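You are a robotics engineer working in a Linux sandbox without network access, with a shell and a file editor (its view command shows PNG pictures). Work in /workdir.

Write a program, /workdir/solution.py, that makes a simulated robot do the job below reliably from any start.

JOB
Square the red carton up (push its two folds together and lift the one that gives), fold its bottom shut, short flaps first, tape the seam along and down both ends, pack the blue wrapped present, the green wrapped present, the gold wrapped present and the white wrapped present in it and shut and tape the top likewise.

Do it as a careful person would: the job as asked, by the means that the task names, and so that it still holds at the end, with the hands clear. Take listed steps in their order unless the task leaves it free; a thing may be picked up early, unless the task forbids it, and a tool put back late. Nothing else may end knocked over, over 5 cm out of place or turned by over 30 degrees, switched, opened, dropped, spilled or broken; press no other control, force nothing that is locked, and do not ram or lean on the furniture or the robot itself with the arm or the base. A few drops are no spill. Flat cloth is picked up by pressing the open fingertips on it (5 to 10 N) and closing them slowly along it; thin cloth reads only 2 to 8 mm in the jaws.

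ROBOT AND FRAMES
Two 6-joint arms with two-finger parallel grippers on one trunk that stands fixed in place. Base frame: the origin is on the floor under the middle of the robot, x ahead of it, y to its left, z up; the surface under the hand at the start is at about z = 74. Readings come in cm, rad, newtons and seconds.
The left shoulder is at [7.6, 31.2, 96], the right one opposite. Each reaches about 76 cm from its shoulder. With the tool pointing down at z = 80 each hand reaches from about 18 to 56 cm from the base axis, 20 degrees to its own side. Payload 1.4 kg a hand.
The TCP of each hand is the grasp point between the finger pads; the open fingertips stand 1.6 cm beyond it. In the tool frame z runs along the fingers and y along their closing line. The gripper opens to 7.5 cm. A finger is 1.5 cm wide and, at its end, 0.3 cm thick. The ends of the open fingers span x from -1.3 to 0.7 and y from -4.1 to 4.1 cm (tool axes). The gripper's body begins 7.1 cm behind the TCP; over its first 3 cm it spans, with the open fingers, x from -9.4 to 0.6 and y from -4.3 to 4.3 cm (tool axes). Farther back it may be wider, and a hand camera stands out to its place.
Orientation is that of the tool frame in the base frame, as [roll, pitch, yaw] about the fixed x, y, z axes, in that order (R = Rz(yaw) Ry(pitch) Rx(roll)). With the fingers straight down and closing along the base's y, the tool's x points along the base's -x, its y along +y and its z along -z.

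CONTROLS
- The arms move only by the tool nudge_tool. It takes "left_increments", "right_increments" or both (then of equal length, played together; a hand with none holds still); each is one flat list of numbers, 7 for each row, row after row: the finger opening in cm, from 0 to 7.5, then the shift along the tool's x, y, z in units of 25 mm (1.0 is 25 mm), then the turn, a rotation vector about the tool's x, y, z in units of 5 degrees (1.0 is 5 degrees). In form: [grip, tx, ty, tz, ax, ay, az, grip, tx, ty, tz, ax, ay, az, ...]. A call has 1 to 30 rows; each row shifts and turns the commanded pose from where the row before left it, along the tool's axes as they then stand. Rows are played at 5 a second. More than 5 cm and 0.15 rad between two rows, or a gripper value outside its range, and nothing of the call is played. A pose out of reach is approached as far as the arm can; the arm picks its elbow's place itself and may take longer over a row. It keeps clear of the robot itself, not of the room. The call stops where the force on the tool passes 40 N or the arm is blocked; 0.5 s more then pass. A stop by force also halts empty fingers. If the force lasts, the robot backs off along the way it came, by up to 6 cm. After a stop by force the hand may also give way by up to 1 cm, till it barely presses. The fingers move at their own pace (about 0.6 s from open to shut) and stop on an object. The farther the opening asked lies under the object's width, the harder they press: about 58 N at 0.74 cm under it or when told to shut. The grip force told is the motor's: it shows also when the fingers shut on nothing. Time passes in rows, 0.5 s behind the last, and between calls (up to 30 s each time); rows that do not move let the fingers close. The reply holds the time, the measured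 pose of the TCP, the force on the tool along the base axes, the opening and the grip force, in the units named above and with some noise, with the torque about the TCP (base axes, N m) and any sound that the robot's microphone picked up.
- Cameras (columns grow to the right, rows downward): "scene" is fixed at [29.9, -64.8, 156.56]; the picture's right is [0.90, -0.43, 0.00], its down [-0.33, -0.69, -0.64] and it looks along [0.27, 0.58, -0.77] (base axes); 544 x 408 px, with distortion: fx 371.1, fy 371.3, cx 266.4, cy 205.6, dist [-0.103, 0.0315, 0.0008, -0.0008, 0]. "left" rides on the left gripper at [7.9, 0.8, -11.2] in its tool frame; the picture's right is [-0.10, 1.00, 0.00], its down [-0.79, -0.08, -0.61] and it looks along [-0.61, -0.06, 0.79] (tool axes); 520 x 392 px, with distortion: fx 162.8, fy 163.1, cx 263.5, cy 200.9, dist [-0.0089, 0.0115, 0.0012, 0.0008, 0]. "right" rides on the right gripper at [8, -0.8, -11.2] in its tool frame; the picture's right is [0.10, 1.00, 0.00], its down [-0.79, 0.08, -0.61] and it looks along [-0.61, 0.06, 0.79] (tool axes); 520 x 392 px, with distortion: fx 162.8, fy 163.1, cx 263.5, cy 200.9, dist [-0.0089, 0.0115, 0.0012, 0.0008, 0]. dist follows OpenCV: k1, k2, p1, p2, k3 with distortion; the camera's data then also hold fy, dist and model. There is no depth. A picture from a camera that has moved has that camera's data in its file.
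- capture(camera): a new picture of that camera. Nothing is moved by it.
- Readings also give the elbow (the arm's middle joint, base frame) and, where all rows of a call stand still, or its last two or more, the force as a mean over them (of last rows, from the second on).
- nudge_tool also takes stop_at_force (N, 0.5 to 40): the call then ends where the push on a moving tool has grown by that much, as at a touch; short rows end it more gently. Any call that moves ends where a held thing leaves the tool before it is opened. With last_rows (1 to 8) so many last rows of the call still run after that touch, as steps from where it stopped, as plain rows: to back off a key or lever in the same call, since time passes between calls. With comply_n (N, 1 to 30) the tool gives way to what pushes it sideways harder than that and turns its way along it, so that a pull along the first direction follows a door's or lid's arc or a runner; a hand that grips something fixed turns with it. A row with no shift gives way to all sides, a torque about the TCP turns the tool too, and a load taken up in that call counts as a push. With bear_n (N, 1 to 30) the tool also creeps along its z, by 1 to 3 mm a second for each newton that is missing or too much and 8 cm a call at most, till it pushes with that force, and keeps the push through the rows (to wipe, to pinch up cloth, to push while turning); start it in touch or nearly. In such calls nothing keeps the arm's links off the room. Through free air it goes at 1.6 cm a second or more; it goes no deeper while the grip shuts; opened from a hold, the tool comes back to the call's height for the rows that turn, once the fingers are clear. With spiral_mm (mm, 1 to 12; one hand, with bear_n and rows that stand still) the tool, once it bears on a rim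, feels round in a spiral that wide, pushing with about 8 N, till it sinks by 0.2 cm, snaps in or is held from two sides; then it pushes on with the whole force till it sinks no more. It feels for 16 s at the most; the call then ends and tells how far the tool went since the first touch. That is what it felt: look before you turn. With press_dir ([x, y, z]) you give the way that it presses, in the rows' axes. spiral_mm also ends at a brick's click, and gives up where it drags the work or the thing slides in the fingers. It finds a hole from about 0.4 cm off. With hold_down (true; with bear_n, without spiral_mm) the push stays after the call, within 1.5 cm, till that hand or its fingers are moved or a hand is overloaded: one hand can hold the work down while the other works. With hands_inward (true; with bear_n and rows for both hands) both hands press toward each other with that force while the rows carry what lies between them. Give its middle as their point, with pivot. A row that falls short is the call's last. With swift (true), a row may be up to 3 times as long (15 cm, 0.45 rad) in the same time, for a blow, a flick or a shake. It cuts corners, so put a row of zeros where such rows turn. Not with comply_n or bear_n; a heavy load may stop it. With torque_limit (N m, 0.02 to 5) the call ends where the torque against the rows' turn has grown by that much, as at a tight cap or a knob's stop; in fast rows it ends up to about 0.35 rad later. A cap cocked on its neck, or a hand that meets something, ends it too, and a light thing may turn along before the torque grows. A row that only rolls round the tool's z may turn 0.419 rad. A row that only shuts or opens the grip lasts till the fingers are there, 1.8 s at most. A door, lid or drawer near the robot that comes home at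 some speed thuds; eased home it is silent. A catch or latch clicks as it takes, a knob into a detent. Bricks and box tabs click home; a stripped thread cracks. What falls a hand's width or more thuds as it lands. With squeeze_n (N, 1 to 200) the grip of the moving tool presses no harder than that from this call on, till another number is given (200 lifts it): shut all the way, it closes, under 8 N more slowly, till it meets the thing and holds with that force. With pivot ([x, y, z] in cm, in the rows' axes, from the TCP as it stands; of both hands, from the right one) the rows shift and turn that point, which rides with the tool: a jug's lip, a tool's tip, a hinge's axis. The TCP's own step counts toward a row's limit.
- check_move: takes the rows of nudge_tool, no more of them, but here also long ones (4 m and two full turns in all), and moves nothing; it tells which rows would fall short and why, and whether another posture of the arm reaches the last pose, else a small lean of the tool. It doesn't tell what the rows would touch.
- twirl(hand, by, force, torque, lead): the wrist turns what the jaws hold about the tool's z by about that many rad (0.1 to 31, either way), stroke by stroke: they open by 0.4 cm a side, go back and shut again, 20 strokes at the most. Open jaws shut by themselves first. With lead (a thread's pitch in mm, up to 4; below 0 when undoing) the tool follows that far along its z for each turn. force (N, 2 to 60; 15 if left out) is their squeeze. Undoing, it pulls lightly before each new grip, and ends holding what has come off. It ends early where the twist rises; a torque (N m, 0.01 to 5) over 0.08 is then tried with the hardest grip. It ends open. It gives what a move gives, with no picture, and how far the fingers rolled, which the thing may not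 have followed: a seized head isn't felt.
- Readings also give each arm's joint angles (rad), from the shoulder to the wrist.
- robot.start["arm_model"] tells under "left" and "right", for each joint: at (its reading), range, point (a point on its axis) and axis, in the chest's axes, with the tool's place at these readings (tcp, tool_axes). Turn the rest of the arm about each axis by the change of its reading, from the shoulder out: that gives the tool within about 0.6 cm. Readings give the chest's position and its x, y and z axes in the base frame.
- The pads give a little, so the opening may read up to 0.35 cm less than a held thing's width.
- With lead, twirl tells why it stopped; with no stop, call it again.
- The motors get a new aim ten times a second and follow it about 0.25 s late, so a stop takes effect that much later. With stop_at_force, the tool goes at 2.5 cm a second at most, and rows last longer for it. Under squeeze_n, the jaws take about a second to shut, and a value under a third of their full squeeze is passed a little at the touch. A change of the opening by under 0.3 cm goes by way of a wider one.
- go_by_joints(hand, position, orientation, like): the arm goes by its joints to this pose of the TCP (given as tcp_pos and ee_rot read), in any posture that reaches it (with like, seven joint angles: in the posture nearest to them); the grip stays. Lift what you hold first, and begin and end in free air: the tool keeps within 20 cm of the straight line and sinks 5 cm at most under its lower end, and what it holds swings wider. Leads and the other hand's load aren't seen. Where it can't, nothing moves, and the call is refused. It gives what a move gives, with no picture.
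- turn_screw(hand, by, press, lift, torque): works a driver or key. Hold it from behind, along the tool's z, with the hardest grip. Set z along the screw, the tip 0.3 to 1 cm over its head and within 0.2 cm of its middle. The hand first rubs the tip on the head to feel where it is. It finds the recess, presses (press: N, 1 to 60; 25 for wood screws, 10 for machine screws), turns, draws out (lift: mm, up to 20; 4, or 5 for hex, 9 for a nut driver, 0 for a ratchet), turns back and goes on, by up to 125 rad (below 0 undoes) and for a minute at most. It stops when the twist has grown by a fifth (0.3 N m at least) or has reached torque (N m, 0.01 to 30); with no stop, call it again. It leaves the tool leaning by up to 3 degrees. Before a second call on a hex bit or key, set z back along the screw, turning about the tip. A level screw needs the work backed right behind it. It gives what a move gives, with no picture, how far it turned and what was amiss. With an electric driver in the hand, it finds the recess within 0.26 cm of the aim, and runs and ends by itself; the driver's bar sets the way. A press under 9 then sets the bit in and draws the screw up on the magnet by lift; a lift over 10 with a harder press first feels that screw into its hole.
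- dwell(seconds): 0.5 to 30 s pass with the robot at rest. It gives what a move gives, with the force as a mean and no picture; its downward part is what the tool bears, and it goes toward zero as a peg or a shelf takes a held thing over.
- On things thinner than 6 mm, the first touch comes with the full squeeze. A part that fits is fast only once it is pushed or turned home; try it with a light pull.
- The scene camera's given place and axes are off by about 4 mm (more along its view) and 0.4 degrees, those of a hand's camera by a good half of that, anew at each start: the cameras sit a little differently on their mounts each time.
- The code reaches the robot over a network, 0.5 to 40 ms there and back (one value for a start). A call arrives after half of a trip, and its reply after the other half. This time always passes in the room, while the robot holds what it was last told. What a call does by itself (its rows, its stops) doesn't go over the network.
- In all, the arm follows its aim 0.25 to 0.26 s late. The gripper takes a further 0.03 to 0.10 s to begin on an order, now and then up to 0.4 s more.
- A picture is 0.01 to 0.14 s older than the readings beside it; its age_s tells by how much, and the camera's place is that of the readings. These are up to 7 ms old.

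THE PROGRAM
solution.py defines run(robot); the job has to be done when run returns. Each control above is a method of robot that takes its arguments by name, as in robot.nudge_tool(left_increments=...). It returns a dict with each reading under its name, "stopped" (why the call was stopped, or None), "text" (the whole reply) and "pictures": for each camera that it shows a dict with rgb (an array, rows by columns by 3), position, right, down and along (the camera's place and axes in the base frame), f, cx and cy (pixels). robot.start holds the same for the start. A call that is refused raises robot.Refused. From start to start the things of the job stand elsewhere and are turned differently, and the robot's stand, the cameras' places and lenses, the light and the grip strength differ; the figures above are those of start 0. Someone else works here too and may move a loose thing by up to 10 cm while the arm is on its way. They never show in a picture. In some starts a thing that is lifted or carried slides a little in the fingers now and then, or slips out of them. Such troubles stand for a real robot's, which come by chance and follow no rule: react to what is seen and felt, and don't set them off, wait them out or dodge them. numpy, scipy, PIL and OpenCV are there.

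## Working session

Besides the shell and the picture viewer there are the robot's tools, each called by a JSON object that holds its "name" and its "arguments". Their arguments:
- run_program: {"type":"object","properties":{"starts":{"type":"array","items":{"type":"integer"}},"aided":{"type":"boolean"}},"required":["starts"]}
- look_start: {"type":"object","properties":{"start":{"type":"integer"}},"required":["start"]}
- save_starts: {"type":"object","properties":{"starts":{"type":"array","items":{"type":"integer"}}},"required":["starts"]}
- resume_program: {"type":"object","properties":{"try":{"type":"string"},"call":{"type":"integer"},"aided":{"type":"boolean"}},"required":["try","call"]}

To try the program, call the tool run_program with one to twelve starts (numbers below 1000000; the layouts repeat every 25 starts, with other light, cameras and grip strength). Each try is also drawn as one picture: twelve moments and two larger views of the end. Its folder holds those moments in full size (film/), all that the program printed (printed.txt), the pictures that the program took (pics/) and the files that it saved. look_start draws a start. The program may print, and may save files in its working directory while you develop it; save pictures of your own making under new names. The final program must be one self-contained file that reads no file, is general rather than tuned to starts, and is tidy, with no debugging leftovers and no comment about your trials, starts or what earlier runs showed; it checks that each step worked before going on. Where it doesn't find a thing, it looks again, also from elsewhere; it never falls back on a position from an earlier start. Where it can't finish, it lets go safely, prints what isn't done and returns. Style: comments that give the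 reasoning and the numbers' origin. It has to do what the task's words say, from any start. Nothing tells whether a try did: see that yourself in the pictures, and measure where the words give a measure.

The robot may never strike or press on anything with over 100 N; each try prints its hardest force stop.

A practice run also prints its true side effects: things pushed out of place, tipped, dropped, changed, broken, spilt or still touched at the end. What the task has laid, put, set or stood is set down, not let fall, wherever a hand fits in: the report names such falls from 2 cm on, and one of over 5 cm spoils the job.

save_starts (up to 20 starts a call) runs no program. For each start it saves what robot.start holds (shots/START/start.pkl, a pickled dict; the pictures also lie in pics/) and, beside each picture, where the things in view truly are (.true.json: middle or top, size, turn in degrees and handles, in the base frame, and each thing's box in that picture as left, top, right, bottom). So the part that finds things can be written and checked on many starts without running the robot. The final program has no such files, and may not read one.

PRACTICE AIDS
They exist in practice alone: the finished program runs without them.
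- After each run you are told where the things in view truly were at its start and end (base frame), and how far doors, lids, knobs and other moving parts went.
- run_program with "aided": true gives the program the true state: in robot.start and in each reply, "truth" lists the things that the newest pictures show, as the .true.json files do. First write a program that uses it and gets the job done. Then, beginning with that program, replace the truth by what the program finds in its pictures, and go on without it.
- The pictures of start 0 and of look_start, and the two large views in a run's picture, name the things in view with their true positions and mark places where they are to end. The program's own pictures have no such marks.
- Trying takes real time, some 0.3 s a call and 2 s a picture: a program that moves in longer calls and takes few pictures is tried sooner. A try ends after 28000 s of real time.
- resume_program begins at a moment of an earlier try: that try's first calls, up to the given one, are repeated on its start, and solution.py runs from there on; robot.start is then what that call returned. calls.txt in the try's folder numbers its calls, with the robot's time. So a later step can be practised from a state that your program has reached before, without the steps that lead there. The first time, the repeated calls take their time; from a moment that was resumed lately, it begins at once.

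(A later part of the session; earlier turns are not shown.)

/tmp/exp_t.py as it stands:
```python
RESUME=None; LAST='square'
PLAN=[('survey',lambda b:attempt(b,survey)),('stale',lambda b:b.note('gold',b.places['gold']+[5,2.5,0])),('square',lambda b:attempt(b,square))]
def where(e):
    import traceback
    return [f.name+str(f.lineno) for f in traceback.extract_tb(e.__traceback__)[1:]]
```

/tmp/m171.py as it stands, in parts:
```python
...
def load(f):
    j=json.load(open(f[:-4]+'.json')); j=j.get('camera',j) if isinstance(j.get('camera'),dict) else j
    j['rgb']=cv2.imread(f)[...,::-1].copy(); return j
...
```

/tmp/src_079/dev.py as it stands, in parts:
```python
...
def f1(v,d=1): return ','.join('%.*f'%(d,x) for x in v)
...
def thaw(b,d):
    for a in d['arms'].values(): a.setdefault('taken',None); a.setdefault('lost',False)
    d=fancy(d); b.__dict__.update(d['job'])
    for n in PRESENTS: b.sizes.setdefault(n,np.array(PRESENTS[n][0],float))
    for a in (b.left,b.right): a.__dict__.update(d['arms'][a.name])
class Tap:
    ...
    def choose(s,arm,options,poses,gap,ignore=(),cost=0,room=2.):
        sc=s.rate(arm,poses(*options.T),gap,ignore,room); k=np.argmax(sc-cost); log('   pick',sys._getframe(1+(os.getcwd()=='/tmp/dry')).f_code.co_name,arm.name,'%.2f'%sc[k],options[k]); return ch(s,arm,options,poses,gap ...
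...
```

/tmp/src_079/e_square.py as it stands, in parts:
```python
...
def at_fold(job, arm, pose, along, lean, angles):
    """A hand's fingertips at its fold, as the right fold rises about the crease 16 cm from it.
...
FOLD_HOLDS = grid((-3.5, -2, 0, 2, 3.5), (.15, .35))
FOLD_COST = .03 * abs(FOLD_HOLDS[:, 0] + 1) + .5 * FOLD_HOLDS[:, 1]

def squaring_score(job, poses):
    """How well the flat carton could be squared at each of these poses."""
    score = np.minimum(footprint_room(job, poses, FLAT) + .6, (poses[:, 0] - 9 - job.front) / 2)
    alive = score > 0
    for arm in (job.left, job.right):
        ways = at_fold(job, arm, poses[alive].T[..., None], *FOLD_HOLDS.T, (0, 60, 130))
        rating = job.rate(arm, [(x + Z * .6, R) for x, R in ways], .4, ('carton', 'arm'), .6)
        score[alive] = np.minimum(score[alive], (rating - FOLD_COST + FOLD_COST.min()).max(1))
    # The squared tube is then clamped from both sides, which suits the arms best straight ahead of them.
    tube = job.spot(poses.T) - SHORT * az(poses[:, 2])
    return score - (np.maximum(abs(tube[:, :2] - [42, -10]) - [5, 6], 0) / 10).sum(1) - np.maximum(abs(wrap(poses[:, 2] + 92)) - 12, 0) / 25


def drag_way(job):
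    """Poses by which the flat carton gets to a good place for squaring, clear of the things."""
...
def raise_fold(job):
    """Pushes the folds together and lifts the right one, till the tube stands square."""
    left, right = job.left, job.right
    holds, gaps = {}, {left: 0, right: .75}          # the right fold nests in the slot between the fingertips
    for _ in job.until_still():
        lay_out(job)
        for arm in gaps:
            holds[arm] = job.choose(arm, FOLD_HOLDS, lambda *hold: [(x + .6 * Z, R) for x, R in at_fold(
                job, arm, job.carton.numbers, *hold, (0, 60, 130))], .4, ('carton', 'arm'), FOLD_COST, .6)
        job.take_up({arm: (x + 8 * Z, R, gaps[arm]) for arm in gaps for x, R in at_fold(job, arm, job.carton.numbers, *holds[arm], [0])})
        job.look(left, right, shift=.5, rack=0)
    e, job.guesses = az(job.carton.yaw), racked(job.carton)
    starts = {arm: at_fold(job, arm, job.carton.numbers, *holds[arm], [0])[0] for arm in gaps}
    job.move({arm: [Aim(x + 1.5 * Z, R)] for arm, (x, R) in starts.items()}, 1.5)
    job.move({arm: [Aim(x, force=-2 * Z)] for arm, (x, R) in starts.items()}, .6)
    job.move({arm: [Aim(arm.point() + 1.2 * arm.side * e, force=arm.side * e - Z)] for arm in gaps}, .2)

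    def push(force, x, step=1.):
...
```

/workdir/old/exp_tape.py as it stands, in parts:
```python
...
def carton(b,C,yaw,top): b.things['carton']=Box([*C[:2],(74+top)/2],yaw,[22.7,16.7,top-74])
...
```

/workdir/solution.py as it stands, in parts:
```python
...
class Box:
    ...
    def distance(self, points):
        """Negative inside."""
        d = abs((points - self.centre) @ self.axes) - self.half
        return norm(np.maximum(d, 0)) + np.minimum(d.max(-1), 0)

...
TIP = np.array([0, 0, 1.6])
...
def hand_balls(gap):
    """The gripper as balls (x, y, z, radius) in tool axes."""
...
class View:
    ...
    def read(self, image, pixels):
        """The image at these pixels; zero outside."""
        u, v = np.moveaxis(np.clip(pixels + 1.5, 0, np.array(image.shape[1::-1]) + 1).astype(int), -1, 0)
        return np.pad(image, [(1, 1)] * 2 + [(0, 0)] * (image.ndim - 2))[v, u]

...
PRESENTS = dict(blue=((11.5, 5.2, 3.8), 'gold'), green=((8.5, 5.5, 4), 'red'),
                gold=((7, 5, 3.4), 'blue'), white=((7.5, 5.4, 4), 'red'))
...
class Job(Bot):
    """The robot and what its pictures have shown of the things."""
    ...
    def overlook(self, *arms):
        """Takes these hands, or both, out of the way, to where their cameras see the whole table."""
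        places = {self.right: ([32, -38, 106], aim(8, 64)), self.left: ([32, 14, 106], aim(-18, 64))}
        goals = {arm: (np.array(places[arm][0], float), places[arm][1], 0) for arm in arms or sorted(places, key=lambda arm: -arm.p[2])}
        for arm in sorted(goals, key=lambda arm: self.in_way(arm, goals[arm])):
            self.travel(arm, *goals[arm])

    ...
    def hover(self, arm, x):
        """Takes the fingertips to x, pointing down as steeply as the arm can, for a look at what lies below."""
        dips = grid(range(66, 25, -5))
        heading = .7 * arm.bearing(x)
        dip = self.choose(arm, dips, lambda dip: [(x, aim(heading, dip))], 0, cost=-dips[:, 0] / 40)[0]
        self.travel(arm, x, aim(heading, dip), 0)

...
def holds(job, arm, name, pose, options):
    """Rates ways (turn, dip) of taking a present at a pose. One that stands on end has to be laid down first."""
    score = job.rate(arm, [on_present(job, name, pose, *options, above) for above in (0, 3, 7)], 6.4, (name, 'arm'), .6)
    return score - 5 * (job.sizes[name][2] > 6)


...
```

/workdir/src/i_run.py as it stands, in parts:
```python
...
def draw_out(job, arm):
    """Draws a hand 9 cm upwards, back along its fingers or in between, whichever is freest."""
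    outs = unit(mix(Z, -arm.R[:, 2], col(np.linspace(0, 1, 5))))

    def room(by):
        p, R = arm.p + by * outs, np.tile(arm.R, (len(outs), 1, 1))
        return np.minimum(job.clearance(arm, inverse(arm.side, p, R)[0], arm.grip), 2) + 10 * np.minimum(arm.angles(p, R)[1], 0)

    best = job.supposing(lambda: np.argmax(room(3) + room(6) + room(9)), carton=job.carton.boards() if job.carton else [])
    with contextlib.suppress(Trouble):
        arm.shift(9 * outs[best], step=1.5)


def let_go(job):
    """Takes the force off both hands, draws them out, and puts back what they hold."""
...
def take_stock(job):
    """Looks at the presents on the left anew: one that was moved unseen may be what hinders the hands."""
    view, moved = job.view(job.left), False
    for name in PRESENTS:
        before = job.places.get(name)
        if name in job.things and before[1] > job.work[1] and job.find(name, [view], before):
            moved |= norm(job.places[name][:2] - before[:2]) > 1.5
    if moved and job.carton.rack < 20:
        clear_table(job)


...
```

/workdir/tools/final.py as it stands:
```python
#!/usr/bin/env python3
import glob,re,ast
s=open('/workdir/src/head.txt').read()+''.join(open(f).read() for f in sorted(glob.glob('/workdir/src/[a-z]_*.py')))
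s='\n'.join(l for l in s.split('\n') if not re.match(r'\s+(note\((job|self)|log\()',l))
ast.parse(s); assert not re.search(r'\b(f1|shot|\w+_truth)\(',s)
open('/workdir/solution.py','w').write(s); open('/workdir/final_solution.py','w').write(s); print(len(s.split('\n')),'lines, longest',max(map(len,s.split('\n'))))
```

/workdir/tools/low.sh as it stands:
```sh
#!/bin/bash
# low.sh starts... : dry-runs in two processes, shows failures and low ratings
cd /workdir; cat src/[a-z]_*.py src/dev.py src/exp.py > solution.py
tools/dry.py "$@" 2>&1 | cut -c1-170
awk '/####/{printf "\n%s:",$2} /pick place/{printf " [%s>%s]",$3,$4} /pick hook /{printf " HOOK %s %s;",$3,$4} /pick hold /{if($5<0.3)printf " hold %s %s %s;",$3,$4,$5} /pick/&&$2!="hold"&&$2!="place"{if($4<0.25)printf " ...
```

```bash
cd /workdir; python3 - <<'E'
def sub(f,a,b):
    s=open(f).read(); assert s.count(a)==1,(f,a,s.count(a)); open(f,'w').write(s.replace(a,b))
sub('src/e_square.py','''def squaring_score(job, poses):
''','''def crowding(job, x, R):
    """A cost for setting a hand down beside a present. It lands up to 1 cm off, and if it rests on one the fold slides under it."""
    balls = hand_balls(0)
    centres = (x - R @ TIP)[..., None, :] + balls[:, :3] @ np.swapaxes(R, -1, -2)
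    room = np.min([(job.things[name][0].distance(centres) - balls[:, 3]).min(-1) for name in PRESENTS], 0)
    return .3 * np.maximum(1.8 + 5 * job.variety - room, 0)


def squaring_score(job, poses):
''')
sub('src/e_square.py','''('carton', 'arm'), .6)
        score[alive]''','''('carton', 'arm'), .6) - crowding(job, *ways[0])
        score[alive]''')
sub('src/e_square.py','''            holds[arm] = job.choose(arm, FOLD_HOLDS, lambda *hold: [(x + .6 * Z, R) for x, R in at_fold(
                job, arm, job.carton.numbers, *hold, (0, 60, 130))], .4, ('carton', 'arm'), FOLD_COST, .6)
''','''            cost = FOLD_COST + crowding(job, *at_fold(job, arm, job.carton.numbers, *FOLD_HOLDS.T, [0])[0])
            holds[arm] = job.choose(arm, FOLD_HOLDS, lambda *hold: [(x + .6 * Z, R) for x, R in at_fold(
                job, arm, job.carton.numbers, *hold, (0, 60, 130))], .4, ('carton', 'arm'), cost, .6)
''')
sub('src/i_run.py','''    view, moved = job.view(job.left), False
''','''    with contextlib.suppress(Trouble):
        job.hover(job.left, np.array([41, job.work[1] + 20, job.table + 28]))
    view, moved = job.view(job.left), False
    job.overlook(job.left)
''')
E
cat > /tmp/sq.py <<'E'
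import pickle,numpy as np,glob,time
G={'__name__':'offline'}; exec(open('solution.py').read(),G); globals().update({k:v for k,v in G.items() if k!='__name__'})
class Fake:
    class Refused(Exception): pass
for run in sorted(glob.glob('runs/075_*')+glob.glob('runs/078_*')+glob.glob('runs/080_*')):
    try: M=pickle.load(open(run+'/marks.pkl','rb'))
    except Exception: continue
    k='stale' if '080' in run else 'square'
    if k not in M: continue
    n,d,st=M[k]; r=Fake(); r.start=st; b=Job(r); thaw(b,d); out=[]
    for w in (0,1):
        keep=G['crowding']
        if not w: G['crowding']=lambda *a:0
        t=time.time(); now=squaring_score(b,b.carton.numbers[None,:3])[0]; way=drag_way(b); end=squaring_score(b,way[-1:])[0]
        G['crowding']=keep
        go=now<=.6 and end>=now+.25; p=way[-1] if go else b.carton.numbers[:3]
        out.append('%.2f>%.2f %s n%d crowd %.2f %.0fs'%(now,end,f1(p),len(way)*go,crowding(b,*at_fold(b,b.left,p,*FOLD_HOLDS.T,[0])[0]).min(),time.time()-t))
    print(run[5:],' | '.join(out),flush=True)
E
cat src/[a-z]_*.py src/dev.py /tmp/exp_t.py > solution.py; timeout 200 python3 /tmp/sq.py
```

```text
075_start148 0.73>0.91 44.0,-17.3,-82.8 n0 crowd 0.00 4s | 0.73>0.91 44.0,-17.3,-82.8 n0 crowd 0.00 4s
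075_start149 -1.47>0.91 42.0,-23.5,-95.4 n5 crowd 0.00 4s | -1.47>0.89 40.5,-23.5,-101.4 n5 crowd 0.00 4s
075_start150 -1.29>0.91 45.4,-18.6,-100.1 n5 crowd 0.00 4s | -1.29>0.91 45.4,-18.6,-100.1 n5 crowd 0.00 4s
075_start151 -4.40>0.91 45.1,-23.9,-96.1 n6 crowd 0.00 5s | -4.40>0.91 45.1,-23.9,-96.1 n6 crowd 0.00 5s
075_start152 0.25>0.91 41.0,-22.8,-96.7 n5 crowd 0.15 3s | 0.25>0.88 41.0,-22.8,-102.7 n5 crowd 0.03 3s
075_start153 -6.96>0.87 39.9,-23.7,-87.7 n8 crowd 0.35 4s | -6.96>0.63 39.9,-23.7,-81.7 n8 crowd 0.14 4s
075_start154 -1.13>0.91 45.2,-18.5,-101.9 n6 crowd 0.18 3s | -1.13>0.81 40.7,-21.5,-101.9 n7 crowd 0.00 3s
075_start155 -17.29>0.91 42.8,-22.1,-89.1 n18 crowd 0.39 5s | -17.29>0.63 41.3,-26.6,-101.1 n20 crowd 0.00 5s
075_start156 -0.55>0.91 44.9,-23.6,-101.8 n4 crowd 0.00 4s | -0.55>0.71 44.9,-23.6,-95.8 n4 crowd 0.21 4s
075_start157 0.42>0.91 36.7,-23.1,-93.5 n3 crowd 0.25 4s | 0.19>0.71 36.7,-23.1,-99.5 n3 crowd 0.15 4s
075_start158 -3.56>0.91 44.2,-23.5,-100.0 n5 crowd 0.00 5s | -3.56>0.91 44.2,-23.5,-100.0 n5 crowd 0.00 5s
075_start159 -1.26>0.91 38.9,-11.8,-103.5 n10 crowd 0.00 3s | -1.26>0.91 38.9,-13.3,-103.5 n11 crowd 0.00 3s
078_start164 0.71>0.91 48.6,-19.4,-79.9 n0 crowd 0.24 4s | 0.47>0.77 45.6,-20.9,-79.9 n3 crowd 0.00 4s
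078_start167 -5.28>0.91 45.0,-22.2,-89.7 n6 crowd 0.52 3s | -5.28>0.84 45.0,-23.7,-101.7 n8 crowd 0.00 4s
078_start170 -4.29>0.91 40.8,-22.6,-88.2 n8 crowd 0.39 4s | -4.29>0.74 39.3,-24.1,-82.2 n9 crowd 0.01 5s
078_start171 0.91>0.91 42.8,-18.4,-83.0 n0 crowd 0.05 4s | 0.80>0.91 42.8,-18.4,-83.0 n0 crowd 0.05 5s
080_start195 -1.26>0.91 45.8,-23.9,-98.1 n4 crowd 0.28 5s | -2.16>0.68 38.3,-23.9,-80.1 n4 crowd 0.17 5s
```

```bash
cd /workdir; timeout 120 tools/low.sh 100 2>&1 | tail -5; python3 tools/final.py; python3 -m pyflakes solution.py 2>/dev/null; python3 -c "import solution"; md5sum solution.py; cp solution.py /tmp/sol_081.py; rm -rf /tmp/src_081; cp -r src /tmp/src_081; diff /tmp/sol_079.py solution.py
```

```text
100 dry ok sim 846 cpu 25.6

100: HOOK left 1.82; HOOK left 1.86; [blue>1.65] [green>1.70] [gold>1.67] [white>1.61]
2579 lines, longest 168
b0139e39f9f0d232ac8b28f22a19579e  solution.py
1171a1172,1179
> def crowding(job, x, R):
>     """A cost for setting a hand down beside a present. It lands up to 1 cm off, and if it rests on one the fold slides under it."""
>     balls = hand_balls(0)
>     centres = (x - R @ TIP)[..., None, :] + balls[:, :3] @ np.swapaxes(R, -1, -2)
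>     room = np.min([(job.things[name][0].distance(centres) - balls[:, 3]).min(-1) for name in PRESENTS], 0)
>     return .3 * np.maximum(1.8 + 5 * job.variety - room, 0)
> 
> 
1178c1186
<         rating = job.rate(arm, [(x + Z * .6, R) for x, R in ways], .4, ('carton', 'arm'), .6)
---
>         rating = job.rate(arm, [(x + Z * .6, R) for x, R in ways], .4, ('carton', 'arm'), .6) - crowding(job, *ways[0])
1263a1272
>             cost = FOLD_COST + crowding(job, *at_fold(job, arm, job.carton.numbers, *FOLD_HOLDS.T, [0])[0])
1265c1274
<                 job, arm, job.carton.numbers, *hold, (0, 60, 130))], .4, ('carton', 'arm'), FOLD_COST, .6)
---
>                 job, arm, job.carton.numbers, *hold, (0, 60, 130))], .4, ('carton', 'arm'), cost, .6)
2344a2354,2362
> def look_past_arm(job):
>     """Finds the carton under the right hand. The arm hides most of it from the fixed camera, so the left one may have to help."""
>     try:
>         job.look(job.right, shift=.7, least=.35)
>     except Trouble:
>         job.overlook(job.left)
>         job.look(job.left, job.right, shift=.7, least=.35)
> 
> 
2382c2400
<             job.look(arm, shift=.7, least=.35)       # the arm hides most of the carton from the fixed camera
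---
>             look_past_arm(job)
2510a2529,2542
> def take_stock(job):
>     """Looks at the presents on the left anew: one that was moved unseen may be what hinders the hands."""
>     with contextlib.suppress(Trouble):
>         job.hover(job.left, np.array([41, job.work[1] + 20, job.table + 28]))
>     view, moved = job.view(job.left), False
>     job.overlook(job.left)
>     for name in PRESENTS:
>         before = job.places.get(name)
>         if name in job.things and before[1] > job.work[1] and job.find(name, [view], before):
>             moved |= norm(job.places[name][:2] - before[:2]) > 1.5
>     if moved and job.carton.rack < 20:
>         clear_table(job)
> 
> 
2521a2554,2555
>             elif tried > 1 and job.work is not None:
>                 take_stock(job)
```

{"name": "run_program", "arguments": {"starts": [179,195,182,183,184,185,186,187,188,189,190,191]}}

```text
start 179: the program ran to its end; ended at 1233 s after 685 calls; force stops 0; side effects: none; picture: runs/081_start179/film.png
truly, at the start (base frame, cm): red carton middle [43.0, -10.6, 74.2], turned -72.0 degrees; wrapped present middle [44.4, 10.9, 75.9], turned -89.0 degrees; red carton inside top [38.8, -12.0, 82.3], turned -72.0 degrees; wrapped present middle [50.4, 22.9, 76.0], turned -18.0 degrees; wrapped present middle [56.5, 9.6, 75.7], turned 159.0 degrees; wrapped present middle [63.3, 22.3, 76.0], turned 132.0 degrees; red carton left bottom flap middle [33.8, -10.5, 74.8], turned to 0.0 degrees (shut 90.0, open 0.0); red carton front bottom flap middle [34.3, -13.4, 74.2], turned to 0.0 degrees (shut 90.0, open 0.0); red carton left wall middle [42.1, -7.7, 74.8], turned to 2.0 degrees (shut 90.0, open 0.0); red carton back bottom flap middle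 [39.3, -28.6, 75.1], turned to 0.0 degrees (shut 90.0, open 0.0); red carton back wall middle [48.0, -25.8, 75.1], turned to 178.0 degrees (shut 90.0, open 0.0); red carton left top flap middle [50.4, -5.0, 74.8], turned to 0.0 degrees (shut 90.0, open 0.0); red carton front top flap middle [51.7, -7.7, 74.2], turned to 0.0 degrees (shut 90.0, open 0.0); red carton back top flap middle [56.7, -22.9, 75.1], turned to 0.0 degrees (shut 90.0, open 0.0); kettle switch middle [68.8, 56.3, 85.8], turned to 0.0 degrees (shut 0.0, open 14.0)
truly, at the end (base frame, cm): red carton middle [40.0, -18.5, 79.2], turned 147.0 degrees; red carton right top flap middle [38.4, -7.7, 83.9], turned to 89.9 degrees (shut 90.0, open 0.0); red carton front top flap middle [42.2, -15.1, 84.3], turned to 90.0 degrees (shut 90.0, open 0.0); red carton right wall middle [35.0, -5.5, 79.2], turned to 89.7 degrees (shut 90.0, open 0.0); red carton back top flap middle [46.6, -8.2, 84.3], turned to 90.2 degrees (shut 90.0, open 0.0); red carton back wall middle [48.8, -4.8, 79.2], turned to 90.3 degrees (shut 90.0, open 0.0); blue tape gun middle [51.4, -48.7, 76.9], turned 14.0 degrees; red carton left wall middle [53.8, -17.7, 79.2], turned to 89.7 degrees (shut 90.0, open 0.0)
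truly, parts that move: red carton left bottom flap turns from 90 (shut) to 0 (open) degrees: 0 at the start, 0 to 120.7 on the way, 89.7 at the end; red carton front bottom flap turns from 90 (shut) to 0 (open) degrees: 0 at the start, -0.6 to 90.3 on the way, 90 at the end; red carton left wall turns from 90 (shut) to 0 (open) degrees: 2 at the start, 2 to 135 on the way, 89.7 at the end; red carton back bottom flap turns from 90 (shut) to 0 (open) degrees: 0 at the start, 0 to 90.3 on the way, 90 at the end; red carton back wall turns from 90 (shut) to 0 (open) degrees: 178 at the start, 45 to 178 on the way, 90.3 at the end; red carton left top flap turns from 90 (shut) to 0 (open) degrees: 0 at the start, 0 to 119.6 on the way, 89.9 at the end; red carton front top flap turns from 90 (shut) to 0 (open) degrees: 0 at the start, -0.7 to 90.3 on the way, 90 at the end; red carton back top flap turns from 90 (shut) to 0 (open) degrees: 0 at the start, -2.1 to 90.3 on the way, 90.2 at the end
Beginning an action anew, because the blue present has slipped from the hand.
Beginning an action anew, because the hand missed the blue present.
Beginning an action anew, because the white present has slipped from the hand.
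The carton is packed and taped.

start 195: the program ran to its end; ended at 1110 s after 634 calls; force stops 0; side effects: none; picture: runs/081_start195/film.png
truly, at the start (base frame, cm): red carton middle [50.0, -25.4, 74.2], turned -82.0 degrees; wrapped present middle [36.3, -3.8, 75.9], turned -25.0 degrees; red carton inside top [45.6, -26.0, 82.3], turned -82.0 degrees; wrapped present middle [37.4, 7.4, 76.0], turned 32.0 degrees; wrapped present middle [48.6, 0.0, 75.7], turned 151.0 degrees; wrapped present middle [60.1, -0.9, 76.0], turned -8.0 degrees; red carton left bottom flap middle [40.9, -23.6, 74.8], turned to 0.0 degrees (shut 90.0, open 0.0); red carton front bottom flap middle [41.0, -26.6, 74.2], turned to 0.0 degrees (shut 90.0, open 0.0); red carton left wall middle [49.6, -22.4, 74.8], turned to 2.0 degrees (shut 90.0, open 0.0); red carton back bottom flap middle [43.1, -42.4, 75.1], turned to 0.0 degrees (shut 90.0, open 0.0); kettle switch middle [63.8, 41.3, 85.8], turned to 0.0 degrees (shut 0.0, open 14.0); red carton back wall middle [52.2, -41.2, 75.1], turned to 178.0 degrees (shut 90.0, open 0.0); red carton left top flap middle [58.3, -21.2, 74.8], turned to 0.0 degrees (shut 90.0, open 0.0); red carton front top flap middle [59.1, -24.1, 74.2], turned to 0.0 degrees (shut 90.0, open 0.0); mug middle [60.5, 65.0, 86.7], turned -150.0 degrees; red carton back top flap middle [61.2, -40.0, 75.1], turned to 0.0 degrees (shut 90.0, open 0.0)
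truly, at the end (base frame, cm): red carton middle [39.1, -22.7, 79.2], turned 148.0 degrees; red carton front top flap middle [41.2, -19.2, 84.3], turned to 90.2 degrees (shut 90.0, open 0.0); red carton left top flap middle [49.4, -19.5, 83.9], turned to 90.0 degrees (shut 90.0, open 0.0); red carton right top flap middle [37.4, -11.9, 83.9], turned to 90.0 degrees (shut 90.0, open 0.0); red carton right wall middle [33.9, -9.8, 79.2], turned to 89.7 degrees (shut 90.0, open 0.0); red carton back top flap middle [45.6, -12.2, 84.3], turned to 90.2 degrees (shut 90.0, open 0.0); red carton back wall middle [47.7, -8.7, 79.2], turned to 90.3 degrees (shut 90.0, open 0.0)
truly, parts that move: red carton left bottom flap turns from 90 (shut) to 0 (open) degrees: 0 at the start, 0 to 122.3 on the way, 89.7 at the end; red carton front bottom flap turns from 90 (shut) to 0 (open) degrees: 0 at the start, -0.2 to 90.3 on the way, 90 at the end; red carton left wall turns from 90 (shut) to 0 (open) degrees: 2 at the start, 2 to 135 on the way, 89.7 at the end; red carton back bottom flap turns from 90 (shut) to 0 (open) degrees: 0 at the start, 0 to 90.3 on the way, 90 at the end; kettle switch turns from 0 (shut) to 14 (open) degrees: 0 at the start, 0 to 0 on the way, 0 at the end; red carton back wall turns from 90 (shut) to 0 (open) degrees: 178 at the start, 45 to 178 on the way, 90.3 at the end; red carton left top flap turns from 90 (shut) to 0 (open) degrees: 0 at the start, 0 to 122.4 on the way, 90 at the end; red carton front top flap turns from 90 (shut) to 0 (open) degrees: 0 at the start, -1.5 to 90.3 on the way, 90.2 at the end
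The carton is packed and taped.

start 182: the program ran to its end; ended at 1087 s after 610 calls; force stops 0; side effects: none; picture: runs/081_start182/film.png
truly, at the start (base frame, cm): red carton middle [34.7, -17.6, 74.2], turned -93.0 degrees; wrapped present middle [35.7, 4.8, 75.9], turned -113.0 degrees; red carton inside top [30.3, -17.4, 82.3], turned -93.0 degrees; wrapped present middle [34.6, 18.2, 76.0], turned 103.0 degrees; wrapped present middle [47.5, 6.3, 75.7], turned -84.0 degrees; wrapped present middle [52.3, 15.6, 76.0], turned 17.0 degrees; red carton left wall middle [34.9, -14.6, 74.8], turned to 2.0 degrees (shut 90.0, open 0.0); red carton front bottom flap middle [25.6, -17.1, 74.2], turned to 0.0 degrees (shut 90.0, open 0.0); red carton left bottom flap middle [26.2, -14.1, 74.8], turned to 0.0 degrees (shut 90.0, open 0.0); red carton back wall middle [33.8, -33.6, 75.1], turned to 178.0 degrees (shut 90.0, open 0.0); red carton left top flap middle [43.6, -15.1, 74.8], turned to 0.0 degrees (shut 90.0, open 0.0); red carton front top flap middle [43.8, -18.2, 74.2], turned to 0.0 degrees (shut 90.0, open 0.0); red carton back bottom flap middle [24.7, -33.0, 75.1], turned to 0.0 degrees (shut 90.0, open 0.0); red carton back top flap middle [42.9, -34.1, 75.1], turned to 0.0 degrees (shut 90.0, open 0.0); kettle switch middle [58.8, 51.3, 85.8], turned to 0.0 degrees (shut 0.0, open 14.0); carton leaflet middle [68.0, -20.0, 87.3], turned -92.0 degrees
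truly, at the end (base frame, cm): red carton middle [36.6, -20.2, 79.2], turned 147.0 degrees; red carton front top flap middle [38.9, -16.8, 84.3], turned to 90.2 degrees (shut 90.0, open 0.0); red carton right top flap middle [35.2, -9.6, 83.9], turned to 90.0 degrees (shut 90.0, open 0.0); red carton right wall middle [31.9, -7.3, 79.2], turned to 90.8 degrees (shut 90.0, open 0.0); red carton back top flap middle [43.6, -10.0, 84.3], turned to 90.2 degrees (shut 90.0, open 0.0); red carton left top flap middle [47.2, -17.3, 83.9], turned to 90.0 degrees (shut 90.0, open 0.0); red carton back wall middle [45.8, -6.6, 79.2], turned to 89.2 degrees (shut 90.0, open 0.0); red carton left wall middle [50.6, -19.5, 79.2], turned to 90.8 degrees (shut 90.0, open 0.0); blue tape gun middle [53.0, -56.9, 76.9], turned -13.0 degrees
truly, parts that move: red carton left wall turns from 90 (shut) to 0 (open) degrees: 2 at the start, 2 to 135 on the way, 90.8 at the end; red carton front bottom flap turns from 90 (shut) to 0 (open) degrees: 0 at the start, -0.4 to 90.3 on the way, 90 at the end; red carton left bottom flap turns from 90 (shut) to 0 (open) degrees: 0 at the start, 0 to 121.4 on the way, 89.7 at the end; red carton back wall turns from 90 (shut) to 0 (open) degrees: 178 at the start, 45 to 178 on the way, 89.2 at the end; red carton left top flap turns from 90 (shut) to 0 (open) degrees: 0 at the start, 0 to 124.2 on the way, 90 at the end; red carton front top flap turns from 90 (shut) to 0 (open) degrees: 0 at the start, -1.8 to 90.3 on the way, 90.2 at the end; red carton back bottom flap turns from 90 (shut) to 0 (open) degrees: 0 at the start, 0 to 90.3 on the way, 90 at the end; red carton back top flap turns from 90 (shut) to 0 (open) degrees: 0 at the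 start, -1.4 to 90.3 on the way, 90.2 at the end
The carton is packed and taped.

start 183: the program ran to its end; ended at 1247 s after 728 calls; force stops 0; side effects: none; picture: runs/081_start183/film.png
truly, at the start (base frame, cm): red carton middle [50.2, -18.7, 74.2], turned -124.0 degrees; wrapped present middle [31.5, -6.7, 75.9], turned -56.0 degrees; red carton inside top [46.5, -16.2, 82.3], turned -124.0 degrees; wrapped present middle [42.6, 16.2, 76.0], turned -1.0 degrees; wrapped present middle [42.7, 6.8, 75.7], turned 23.0 degrees; wrapped present middle [60.7, 13.5, 76.0], turned -167.0 degrees; red carton back bottom flap middle [33.7, -26.8, 75.1], turned to 0.0 degrees (shut 90.0, open 0.0); red carton right bottom flap middle [32.3, -29.5, 74.5], turned to -0.0 degrees (shut 90.0, open 0.0); red carton front bottom flap middle [42.7, -13.6, 74.2], turned to 0.0 degrees (shut 90.0, open 0.0); red carton left bottom flap middle [44.7, -11.3, 74.8], turned to 0.0 degrees (shut 90.0, open 0.0); red carton back wall middle [41.2, -31.9, 75.1], turned to 178.0 degrees (shut 90.0, open 0.0); red carton right wall middle [39.5, -34.4, 74.5], turned to 2.0 degrees (shut 90.0, open 0.0); red carton left wall middle [51.9, -16.2, 74.8], turned to 2.0 degrees (shut 90.0, open 0.0); kettle switch middle [63.8, 51.3, 85.8], turned to 0.0 degrees (shut 0.0, open 14.0); red carton back top flap middle [48.8, -37.1, 75.1], turned to 0.0 degrees (shut 90.0, open 0.0); red carton right top flap middle [46.7, -39.3, 74.5], turned to -0.0 degrees (shut 90.0, open 0.0)
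truly, at the end (base frame, cm): red carton middle [38.8, -20.1, 79.2], turned 147.0 degrees; red carton front top flap middle [41.0, -16.7, 84.3], turned to 90.2 degrees (shut 90.0, open 0.0); red carton right top flap middle [37.4, -9.5, 83.9], turned to 90.0 degrees (shut 90.0, open 0.0); red carton right wall middle [34.1, -7.2, 79.2], turned to 91.3 degrees (shut 90.0, open 0.0); red carton back top flap middle [45.8, -10.0, 84.3], turned to 90.3 degrees (shut 90.0, open 0.0); red carton left top flap middle [49.4, -17.1, 83.9], turned to 90.0 degrees (shut 90.0, open 0.0); red carton back wall middle [48.1, -6.6, 79.2], turned to 88.7 degrees (shut 90.0, open 0.0); blue tape gun middle [54.0, -57.0, 76.9], turned 22.0 degrees
truly, parts that move: red carton back bottom flap turns from 90 (shut) to 0 (open) degrees: 0 at the start, -0.3 to 90.3 on the way, 90 at the end; red carton right bottom flap turns from 90 (shut) to 0 (open) degrees: -0 at the start, -0 to 136 on the way, 89.7 at the end; red carton front bottom flap turns from 90 (shut) to 0 (open) degrees: 0 at the start, -0.1 to 90.3 on the way, 90 at the end; red carton left bottom flap turns from 90 (shut) to 0 (open) degrees: 0 at the start, 0 to 124.4 on the way, 89.7 at the end; red carton back wall turns from 90 (shut) to 0 (open) degrees: 178 at the start, 45 to 178 on the way, 88.7 at the end; red carton right wall turns from 90 (shut) to 0 (open) degrees: 2 at the start, 2 to 135 on the way, 91.3 at the end; red carton left wall turns from 90 (shut) to 0 (open) degrees: 2 at the start, 2 to 135 on the way, 91.3 at the end; kettle switch turns from 0 (shut) to 14 (open) degrees: 0 at the start, 0 to 0 on the way, 0 at the end
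Beginning an action anew, because the tape does not stick to the far wall.
Beginning an action anew, because the white present has slipped from the hand.
Beginning an action anew, because the roller does not run along the top.
The carton is packed and taped.

start 184: the program ran to its end; ended at 1104 s after 632 calls; force stops 1, the hardest at 40 N; side effects: none; picture: runs/081_start184/film.png
truly, at the start (base frame, cm): red carton middle [43.4, -3.9, 74.2], turned -49.0 degrees; wrapped present middle [36.2, 18.9, 75.9], turned 5.0 degrees; red carton inside top [40.0, -6.9, 82.3], turned -49.0 degrees; wrapped present middle [33.4, 28.3, 76.0], turned -98.0 degrees; wrapped present middle [54.6, 26.7, 75.7], turned -165.0 degrees; wrapped present middle [58.3, 16.7, 76.0], turned -10.0 degrees; red carton left bottom flap middle [34.8, -7.4, 74.8], turned to 0.0 degrees (shut 90.0, open 0.0); red carton front bottom flap middle [36.5, -9.9, 74.2], turned to 0.0 degrees (shut 90.0, open 0.0); red carton left wall middle [41.4, -1.7, 74.8], turned to 2.0 degrees (shut 90.0, open 0.0); red carton left top flap middle [48.0, 4.1, 74.8], turned to 0.0 degrees (shut 90.0, open 0.0); red carton front top flap middle [50.3, 2.1, 74.2], turned to 0.0 degrees (shut 90.0, open 0.0); red carton back bottom flap middle [47.0, -22.0, 75.1], turned to 0.0 degrees (shut 90.0, open 0.0); red carton back wall middle [53.9, -16.0, 75.1], turned to 178.0 degrees (shut 90.0, open 0.0); red carton back top flap middle [60.7, -10.0, 75.1], turned to 0.0 degrees (shut 90.0, open 0.0)
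truly, at the end (base frame, cm): red carton middle [38.7, -19.2, 79.2], turned 148.0 degrees; red carton front top flap middle [40.9, -15.8, 84.3], turned to 89.9 degrees (shut 90.0, open 0.0); red carton right top flap middle [37.0, -8.6, 83.9], turned to 89.9 degrees (shut 90.0, open 0.0); red carton right wall middle [33.5, -6.4, 79.2], turned to 90.2 degrees (shut 90.0, open 0.0); red carton back top flap middle [45.2, -8.8, 84.3], turned to 90.2 degrees (shut 90.0, open 0.0); red carton left top flap middle [49.1, -16.0, 83.9], turned to 89.9 degrees (shut 90.0, open 0.0); red carton back wall middle [47.4, -5.3, 79.2], turned to 89.8 degrees (shut 90.0, open 0.0); blue tape gun middle [52.6, -36.2, 76.9], turned -15.0 degrees
truly, parts that move: red carton left bottom flap turns from 90 (shut) to 0 (open) degrees: 0 at the start, 0 to 130.7 on the way, 89.7 at the end; red carton front bottom flap turns from 90 (shut) to 0 (open) degrees: 0 at the start, 0 to 90.3 on the way, 90 at the end; red carton left wall turns from 90 (shut) to 0 (open) degrees: 2 at the start, 2 to 135 on the way, 90.2 at the end; red carton left top flap turns from 90 (shut) to 0 (open) degrees: 0 at the start, 0 to 122.3 on the way, 89.9 at the end; red carton front top flap turns from 90 (shut) to 0 (open) degrees: 0 at the start, -0.4 to 90.3 on the way, 89.9 at the end; red carton back bottom flap turns from 90 (shut) to 0 (open) degrees: 0 at the start, -0.9 to 90.3 on the way, 90 at the end; red carton back wall turns from 90 (shut) to 0 (open) degrees: 178 at the start, 45 to 178 on the way, 89.8 at the end; red carton back top flap turns from 90 (shut) to 0 (open) degrees: 0 at the start, -0.4 to 90.3 on the way, 90.2 at the end
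The carton is packed and taped.

start 185: the program ran to its end; ended at 1295 s after 717 calls; force stops 0; side effects: none; picture: runs/081_start185/film.png
truly, at the start (base frame, cm): red carton middle [49.2, -10.2, 74.2], turned -87.0 degrees; wrapped present middle [48.2, 12.7, 75.9], turned 171.0 degrees; red carton inside top [44.7, -10.4, 82.3], turned -88.0 degrees; wrapped present middle [44.8, 22.0, 76.0], turned 3.0 degrees; wrapped present middle [64.7, 12.4, 75.7], turned 130.0 degrees; wrapped present middle [60.0, 24.9, 76.0], turned 16.0 degrees; red carton left bottom flap middle [40.3, -7.6, 74.8], turned to 0.0 degrees (shut 90.0, open 0.0); red carton front bottom flap middle [40.1, -10.6, 74.2], turned to 0.0 degrees (shut 90.0, open 0.0); red carton back bottom flap middle [40.7, -26.6, 75.1], turned to 0.0 degrees (shut 90.0, open 0.0); red carton left wall middle [49.0, -7.2, 74.8], turned to 2.0 degrees (shut 90.0, open 0.0); red carton back wall middle [49.9, -26.2, 75.1], turned to 178.0 degrees (shut 90.0, open 0.0); red carton left top flap middle [57.8, -6.8, 74.8], turned to 0.0 degrees (shut 90.0, open 0.0); red carton front top flap middle [58.3, -9.8, 74.2], turned to 0.0 degrees (shut 90.0, open 0.0); red carton back top flap middle [59.0, -25.8, 75.1], turned to 0.0 degrees (shut 90.0, open 0.0)
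truly, at the end (base frame, cm): red carton middle [39.4, -20.0, 79.2], turned 147.0 degrees; red carton front top flap middle [41.7, -16.6, 84.3], turned to 90.2 degrees (shut 90.0, open 0.0); red carton right top flap middle [38.0, -9.2, 83.9], turned to 90.0 degrees (shut 90.0, open 0.0); red carton right wall middle [34.6, -7.0, 79.2], turned to 89.8 degrees (shut 90.0, open 0.0); red carton back top flap middle [46.2, -9.7, 84.3], turned to 90.2 degrees (shut 90.0, open 0.0); red carton left top flap middle [49.9, -17.1, 83.9], turned to 90.0 degrees (shut 90.0, open 0.0); red carton back wall middle [48.4, -6.3, 79.2], turned to 90.2 degrees (shut 90.0, open 0.0); blue tape gun middle [56.6, -50.6, 76.9], turned 12.0 degrees
truly, parts that move: red carton left bottom flap turns from 90 (shut) to 0 (open) degrees: 0 at the start, 0 to 128.6 on the way, 89.7 at the end; red carton front bottom flap turns from 90 (shut) to 0 (open) degrees: 0 at the start, 0 to 90.3 on the way, 90 at the end; red carton back bottom flap turns from 90 (shut) to 0 (open) degrees: 0 at the start, -0.1 to 90.3 on the way, 90 at the end; red carton left wall turns from 90 (shut) to 0 (open) degrees: 2 at the start, 2 to 135 on the way, 89.8 at the end; red carton back wall turns from 90 (shut) to 0 (open) degrees: 178 at the start, 45 to 178 on the way, 90.2 at the end; red carton left top flap turns from 90 (shut) to 0 (open) degrees: 0 at the start, 0 to 123.7 on the way, 90 at the end; red carton front top flap turns from 90 (shut) to 0 (open) degrees: 0 at the start, -1.9 to 90.3 on the way, 90.2 at the end; red carton back top flap turns from 90 (shut) to 0 (open) degrees: 0 at the start, -1.3 to 90.3 on the way, 90.2 at the end
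Beginning an action anew, because the long flaps sprang open.
Beginning an action anew, because the carton did not turn.
Beginning an action anew, because the blue present cannot be reached.
The carton is packed and taped.

start 186: the program ran to its end; ended at 1108 s after 635 calls; force stops 0; side effects: none; picture: runs/081_start186/film.png
truly, at the start (base frame, cm): red carton middle [42.9, -13.1, 74.2], turned -87.0 degrees; wrapped present middle [49.3, 5.9, 75.9], turned 151.0 degrees; red carton inside top [38.5, -13.3, 82.3], turned -87.0 degrees; wrapped present middle [36.0, 5.9, 76.0], turned 113.0 degrees; wrapped present middle [64.2, 1.6, 75.7], turned -135.0 degrees; wrapped present middle [57.0, 16.1, 76.0], turned -164.0 degrees; red carton back bottom flap middle [34.6, -29.5, 75.1], turned to 0.0 degrees (shut 90.0, open 0.0); red carton back wall middle [43.7, -29.1, 75.1], turned to 178.0 degrees (shut 90.0, open 0.0); red carton front bottom flap middle [33.8, -13.6, 74.2], turned to 0.0 degrees (shut 90.0, open 0.0); red carton left bottom flap middle [34.1, -10.5, 74.8], turned to 0.0 degrees (shut 90.0, open 0.0); red carton left wall middle [42.8, -10.1, 74.8], turned to 2.0 degrees (shut 90.0, open 0.0); red carton back top flap middle [52.9, -28.6, 75.1], turned to 0.0 degrees (shut 90.0, open 0.0); red carton front top flap middle [52.1, -12.7, 74.2], turned to 0.0 degrees (shut 90.0, open 0.0); red carton left top flap middle [51.5, -9.7, 74.8], turned to 0.0 degrees (shut 90.0, open 0.0); blue tape gun middle [58.1, -51.4, 76.9], turned 5.0 degrees
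truly, at the end (base frame, cm): red carton middle [39.8, -19.5, 79.2], turned 146.0 degrees; red carton right top flap middle [38.6, -8.9, 83.9], turned to 90.0 degrees (shut 90.0, open 0.0); red carton front top flap middle [42.1, -16.1, 84.3], turned to 90.2 degrees (shut 90.0, open 0.0); red carton right wall middle [35.3, -6.5, 79.2], turned to 91.3 degrees (shut 90.0, open 0.0); red carton back top flap middle [47.0, -9.6, 84.3], turned to 90.3 degrees (shut 90.0, open 0.0); red carton left top flap middle [50.5, -16.8, 83.9], turned to 90.0 degrees (shut 90.0, open 0.0); red carton back wall middle [49.3, -6.2, 79.2], turned to 88.7 degrees (shut 90.0, open 0.0); red carton left wall middle [53.8, -19.2, 79.2], turned to 91.3 degrees (shut 90.0, open 0.0); blue tape gun middle [57.6, -51.6, 76.9], turned 5.0 degrees
truly, parts that move: red carton back bottom flap turns from 90 (shut) to 0 (open) degrees: 0 at the start, -1.5 to 90.3 on the way, 90 at the end; red carton back wall turns from 90 (shut) to 0 (open) degrees: 178 at the start, 45 to 178 on the way, 88.7 at the end; red carton front bottom flap turns from 90 (shut) to 0 (open) degrees: 0 at the start, -1.5 to 90.3 on the way, 90 at the end; red carton left bottom flap turns from 90 (shut) to 0 (open) degrees: 0 at the start, 0 to 122.6 on the way, 89.7 at the end; red carton left wall turns from 90 (shut) to 0 (open) degrees: 2 at the start, 2 to 135 on the way, 91.3 at the end; red carton back top flap turns from 90 (shut) to 0 (open) degrees: 0 at the start, -1.1 to 90.3 on the way, 90.3 at the end; red carton front top flap turns from 90 (shut) to 0 (open) degrees: 0 at the start, -1.5 to 90.3 on the way, 90.2 at the end; red carton left top flap turns from 90 (shut) to 0 (open) degrees: 0 at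 the start, 0 to 122.4 on the way, 90 at the end
The carton is packed and taped.

start 187: the program ran to its end; ended at 1451 s after 863 calls; force stops 0; side effects: none; picture: runs/081_start187/film.png
truly, at the start (base frame, cm): red carton middle [36.0, -20.7, 74.2], turned 33.0 degrees; wrapped present middle [27.4, 4.7, 75.9], turned -28.0 degrees; red carton inside top [38.4, -24.5, 82.3], turned 33.0 degrees; wrapped present middle [27.6, 16.2, 76.0], turned 33.0 degrees; wrapped present middle [53.2, 11.2, 75.7], turned -141.0 degrees; wrapped present middle [38.3, 16.3, 76.0], turned -89.0 degrees; red carton left wall middle [33.5, -22.4, 74.8], turned to 2.0 degrees (shut 90.0, open 0.0); red carton left top flap middle [28.7, -15.1, 74.8], turned to 0.0 degrees (shut 90.0, open 0.0); red carton left bottom flap middle [38.2, -29.7, 74.8], turned to 0.0 degrees (shut 90.0, open 0.0); red carton front top flap middle [31.0, -13.1, 74.2], turned to 0.0 degrees (shut 90.0, open 0.0); red carton front bottom flap middle [41.0, -28.4, 74.2], turned to 0.0 degrees (shut 90.0, open 0.0); red carton back top flap middle [44.3, -4.3, 75.1], turned to 0.0 degrees (shut 90.0, open 0.0); red carton back wall middle [49.4, -12.0, 75.1], turned to 178.0 degrees (shut 90.0, open 0.0); red carton back bottom flap middle [54.4, -19.6, 75.1], turned to 0.0 degrees (shut 90.0, open 0.0); blue tape gun middle [49.2, -49.2, 76.9], turned 32.0 degrees
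truly, at the end (base frame, cm): red carton middle [38.9, -19.1, 79.2], turned 148.0 degrees; red carton right top flap middle [37.2, -8.5, 83.9], turned to 89.9 degrees (shut 90.0, open 0.0); red carton front top flap middle [41.0, -15.7, 84.3], turned to 90.2 degrees (shut 90.0, open 0.0); red carton right wall middle [33.8, -6.3, 79.2], turned to 90.8 degrees (shut 90.0, open 0.0); red carton back top flap middle [45.5, -8.8, 84.3], turned to 90.2 degrees (shut 90.0, open 0.0); blue tape gun middle [48.8, -48.3, 76.9], turned 33.0 degrees; red carton left top flap middle [49.4, -15.9, 83.9], turned to 89.9 degrees (shut 90.0, open 0.0); red carton back wall middle [47.7, -5.3, 79.2], turned to 89.2 degrees (shut 90.0, open 0.0)
truly, parts that move: red carton left wall turns from 90 (shut) to 0 (open) degrees: 2 at the start, 2 to 135 on the way, 90.8 at the end; red carton left top flap turns from 90 (shut) to 0 (open) degrees: 0 at the start, -1 to 124.3 on the way, 89.9 at the end; red carton left bottom flap turns from 90 (shut) to 0 (open) degrees: 0 at the start, 0 to 124.6 on the way, 89.7 at the end; red carton front top flap turns from 90 (shut) to 0 (open) degrees: 0 at the start, -2.4 to 90.3 on the way, 90.2 at the end; red carton front bottom flap turns from 90 (shut) to 0 (open) degrees: 0 at the start, -0.3 to 90.3 on the way, 90 at the end; red carton back top flap turns from 90 (shut) to 0 (open) degrees: 0 at the start, -1.9 to 90.3 on the way, 90.2 at the end; red carton back wall turns from 90 (shut) to 0 (open) degrees: 178 at the start, 45 to 178 on the way, 89.2 at the end; red carton back bottom flap turns from 90 (shut) to 0 (open) degrees: 0 at the start, -0.5 to 90.3 on the way, 90 at the end
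Beginning an action anew, because the green present is not to be found.
Beginning an action anew, because the green present is not to be found.
Beginning an action anew, because the green present is not to be found.
Beginning an action anew, because the green present is not to be found.
Beginning an action anew, because the green present is not to be found.
Beginning an action anew, because the green present is not to be found.
Beginning an action anew, because the green present is not to be found.
Beginning an action anew, because the green present is not to be found.
Beginning an action anew, because the green present is not to be found.
The carton is packed and taped.

start 188: the program ran to its end; ended at 1077 s after 608 calls; force stops 0; side effects: none; picture: runs/081_start188/film.png
truly, at the start (base frame, cm): red carton middle [46.7, -13.4, 74.2], turned -84.0 degrees; wrapped present middle [41.9, 3.3, 75.9], turned -7.0 degrees; red carton inside top [42.3, -13.9, 82.3], turned -84.0 degrees; wrapped present middle [38.7, 16.1, 76.0], turned 124.0 degrees; wrapped present middle [63.2, 6.8, 75.7], turned -67.0 degrees; wrapped present middle [53.8, 6.9, 76.0], turned -3.0 degrees; red carton front bottom flap middle [37.7, -14.4, 74.2], turned to 0.0 degrees (shut 90.0, open 0.0); red carton back bottom flap middle [39.4, -30.3, 75.1], turned to 0.0 degrees (shut 90.0, open 0.0); red carton left bottom flap middle [37.7, -11.4, 74.8], turned to 0.0 degrees (shut 90.0, open 0.0); red carton back wall middle [48.5, -29.3, 75.1], turned to 178.0 degrees (shut 90.0, open 0.0); red carton left wall middle [46.4, -10.4, 74.8], turned to 2.0 degrees (shut 90.0, open 0.0); red carton front top flap middle [55.8, -12.5, 74.2], turned to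 0.0 degrees (shut 90.0, open 0.0); red carton left top flap middle [55.1, -9.5, 74.8], turned to 0.0 degrees (shut 90.0, open 0.0); red carton back top flap middle [57.5, -28.4, 75.1], turned to 0.0 degrees (shut 90.0, open 0.0); kettle switch middle [68.8, 51.3, 85.8], turned to 0.0 degrees (shut 0.0, open 14.0); mug middle [65.5, 75.0, 86.7], turned -150.0 degrees
truly, at the end (base frame, cm): red carton middle [39.0, -19.6, 79.2], turned 147.0 degrees; red carton front top flap middle [41.3, -16.2, 84.3], turned to 90.2 degrees (shut 90.0, open 0.0); red carton right top flap middle [37.6, -8.8, 83.9], turned to 89.9 degrees (shut 90.0, open 0.0); red carton right wall middle [34.2, -6.5, 79.2], turned to 89.8 degrees (shut 90.0, open 0.0); red carton back top flap middle [45.8, -9.3, 84.3], turned to 90.2 degrees (shut 90.0, open 0.0); red carton back wall middle [48.0, -5.9, 79.2], turned to 90.2 degrees (shut 90.0, open 0.0); red carton left wall middle [52.9, -18.9, 79.2], turned to 89.8 degrees (shut 90.0, open 0.0); blue tape gun middle [53.4, -55.8, 76.9], turned 28.0 degrees
truly, parts that move: red carton front bottom flap turns from 90 (shut) to 0 (open) degrees: 0 at the start, -0.5 to 90.3 on the way, 90 at the end; red carton back bottom flap turns from 90 (shut) to 0 (open) degrees: 0 at the start, -0.6 to 90.3 on the way, 90 at the end; red carton left bottom flap turns from 90 (shut) to 0 (open) degrees: 0 at the start, 0 to 127.8 on the way, 89.7 at the end; red carton back wall turns from 90 (shut) to 0 (open) degrees: 178 at the start, 45 to 178 on the way, 90.2 at the end; red carton left wall turns from 90 (shut) to 0 (open) degrees: 2 at the start, 2 to 135 on the way, 89.8 at the end; red carton front top flap turns from 90 (shut) to 0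 (open) degrees: 0 at the start, -0.5 to 90.3 on the way, 90.2 at the end; red carton left top flap turns from 90 (shut) to 0 (open) degrees: 0 at the start, -0.3 to 120.4 on the way, 89.9 at the end; red carton back top flap turns from 90 (shut) to 0 (open) degrees: 0 at the start, -1 to 90.3 on the way, 90.2 at the end
The carton is packed and taped.

start 189: the program ran to its end; ended at 1448 s after 858 calls; force stops 0; side effects: none; picture: runs/081_start189/film.png
truly, at the start (base frame, cm): red carton middle [46.6, -11.7, 74.2], turned -80.0 degrees; wrapped present middle [51.8, 6.0, 75.9], turned 13.0 degrees; red carton inside top [42.2, -12.5, 82.3], turned -80.0 degrees; wrapped present middle [40.5, 14.1, 76.0], turned 101.0 degrees; wrapped present middle [65.4, 8.8, 75.7], turned 51.0 degrees; wrapped present middle [50.2, 15.1, 76.0], turned 168.0 degrees; red carton left bottom flap middle [37.5, -10.3, 74.8], turned to 0.0 degrees (shut 90.0, open 0.0); red carton front bottom flap middle [37.6, -13.3, 74.2], turned to 0.0 degrees (shut 90.0, open 0.0); red carton left wall middle [46.1, -8.7, 74.8], turned to 2.0 degrees (shut 90.0, open 0.0); red carton back bottom flap middle [40.5, -29.1, 75.1], turned to 0.0 degrees (shut 90.0, open 0.0); red carton left top flap middle [54.7, -7.2, 74.8], turned to 0.0 degrees (shut 90.0, open 0.0); red carton back wall middle [49.5, -27.4, 75.1], turned to 178.0 degrees (shut 90.0, open 0.0); red carton front top flap middle [55.6, -10.1, 74.2], turned to 0.0 degrees (shut 90.0, open 0.0); red carton back top flap middle [58.5, -25.8, 75.1], turned to 0.0 degrees (shut 90.0, open 0.0)
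truly, at the end (base frame, cm): red carton middle [39.4, -20.6, 79.2], turned 143.0 degrees; red carton front top flap middle [41.9, -17.3, 84.3], turned to 90.1 degrees (shut 90.0, open 0.0); red carton right top flap middle [38.6, -9.7, 83.9], turned to 89.9 degrees (shut 90.0, open 0.0); red carton left top flap middle [49.9, -18.2, 83.9], turned to 89.9 degrees (shut 90.0, open 0.0); red carton right wall middle [35.3, -7.3, 79.2], turned to 89.3 degrees (shut 90.0, open 0.0); red carton back top flap middle [46.6, -10.6, 84.3], turned to 90.2 degrees (shut 90.0, open 0.0); red carton left wall middle [53.2, -20.6, 79.2], turned to 89.3 degrees (shut 90.0, open 0.0); red carton back wall middle [49.1, -7.4, 79.2], turned to 90.7 degrees (shut 90.0, open 0.0)
truly, parts that move: red carton left bottom flap turns from 90 (shut) to 0 (open) degrees: 0 at the start, 0 to 129.8 on the way, 89.7 at the end; red carton front bottom flap turns from 90 (shut) to 0 (open) degrees: 0 at the start, -0.3 to 90.3 on the way, 90 at the end; red carton left wall turns from 90 (shut) to 0 (open) degrees: 2 at the start, 2 to 135 on the way, 89.3 at the end; red carton back bottom flap turns from 90 (shut) to 0 (open) degrees: 0 at the start, -0.6 to 90.3 on the way, 90 at the end; red carton left top flap turns from 90 (shut) to 0 (open) degrees: 0 at the start, 0 to 122.7 on the way, 89.9 at the end; red carton back wall turns from 90 (shut) to 0 (open) degrees: 178 at the start, 45 to 178 on the way, 90.7 at the end; red carton front top flap turns from 90 (shut) to 0 (open) degrees: 0 at the start, -0.8 to 90.3 on the way, 90.1 at the end; red carton back top flap turns from 90 (shut) to 0 (open) degrees: 0 at the start, -1.2 to 90.3 on the way, 90.2 at the end
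Beginning an action anew, because the long flaps sprang open.
Beginning an action anew, because the gun has slipped from the hand.
Beginning an action anew, because a flap does not fold.
Beginning an action anew, because a flap does not fold.
Beginning an action anew, because a flap does not fold.
Beginning an action anew, because a flap does not fold.
Beginning an action anew, because a flap does not fold.
Beginning an action anew, because a flap does not fold.
Beginning an action anew, because a flap does not fold.
The carton is packed and taped.

start 190: the program ran to its end; ended at 1053 s after 604 calls; force stops 0; side effects: none; picture: runs/081_start190/film.png
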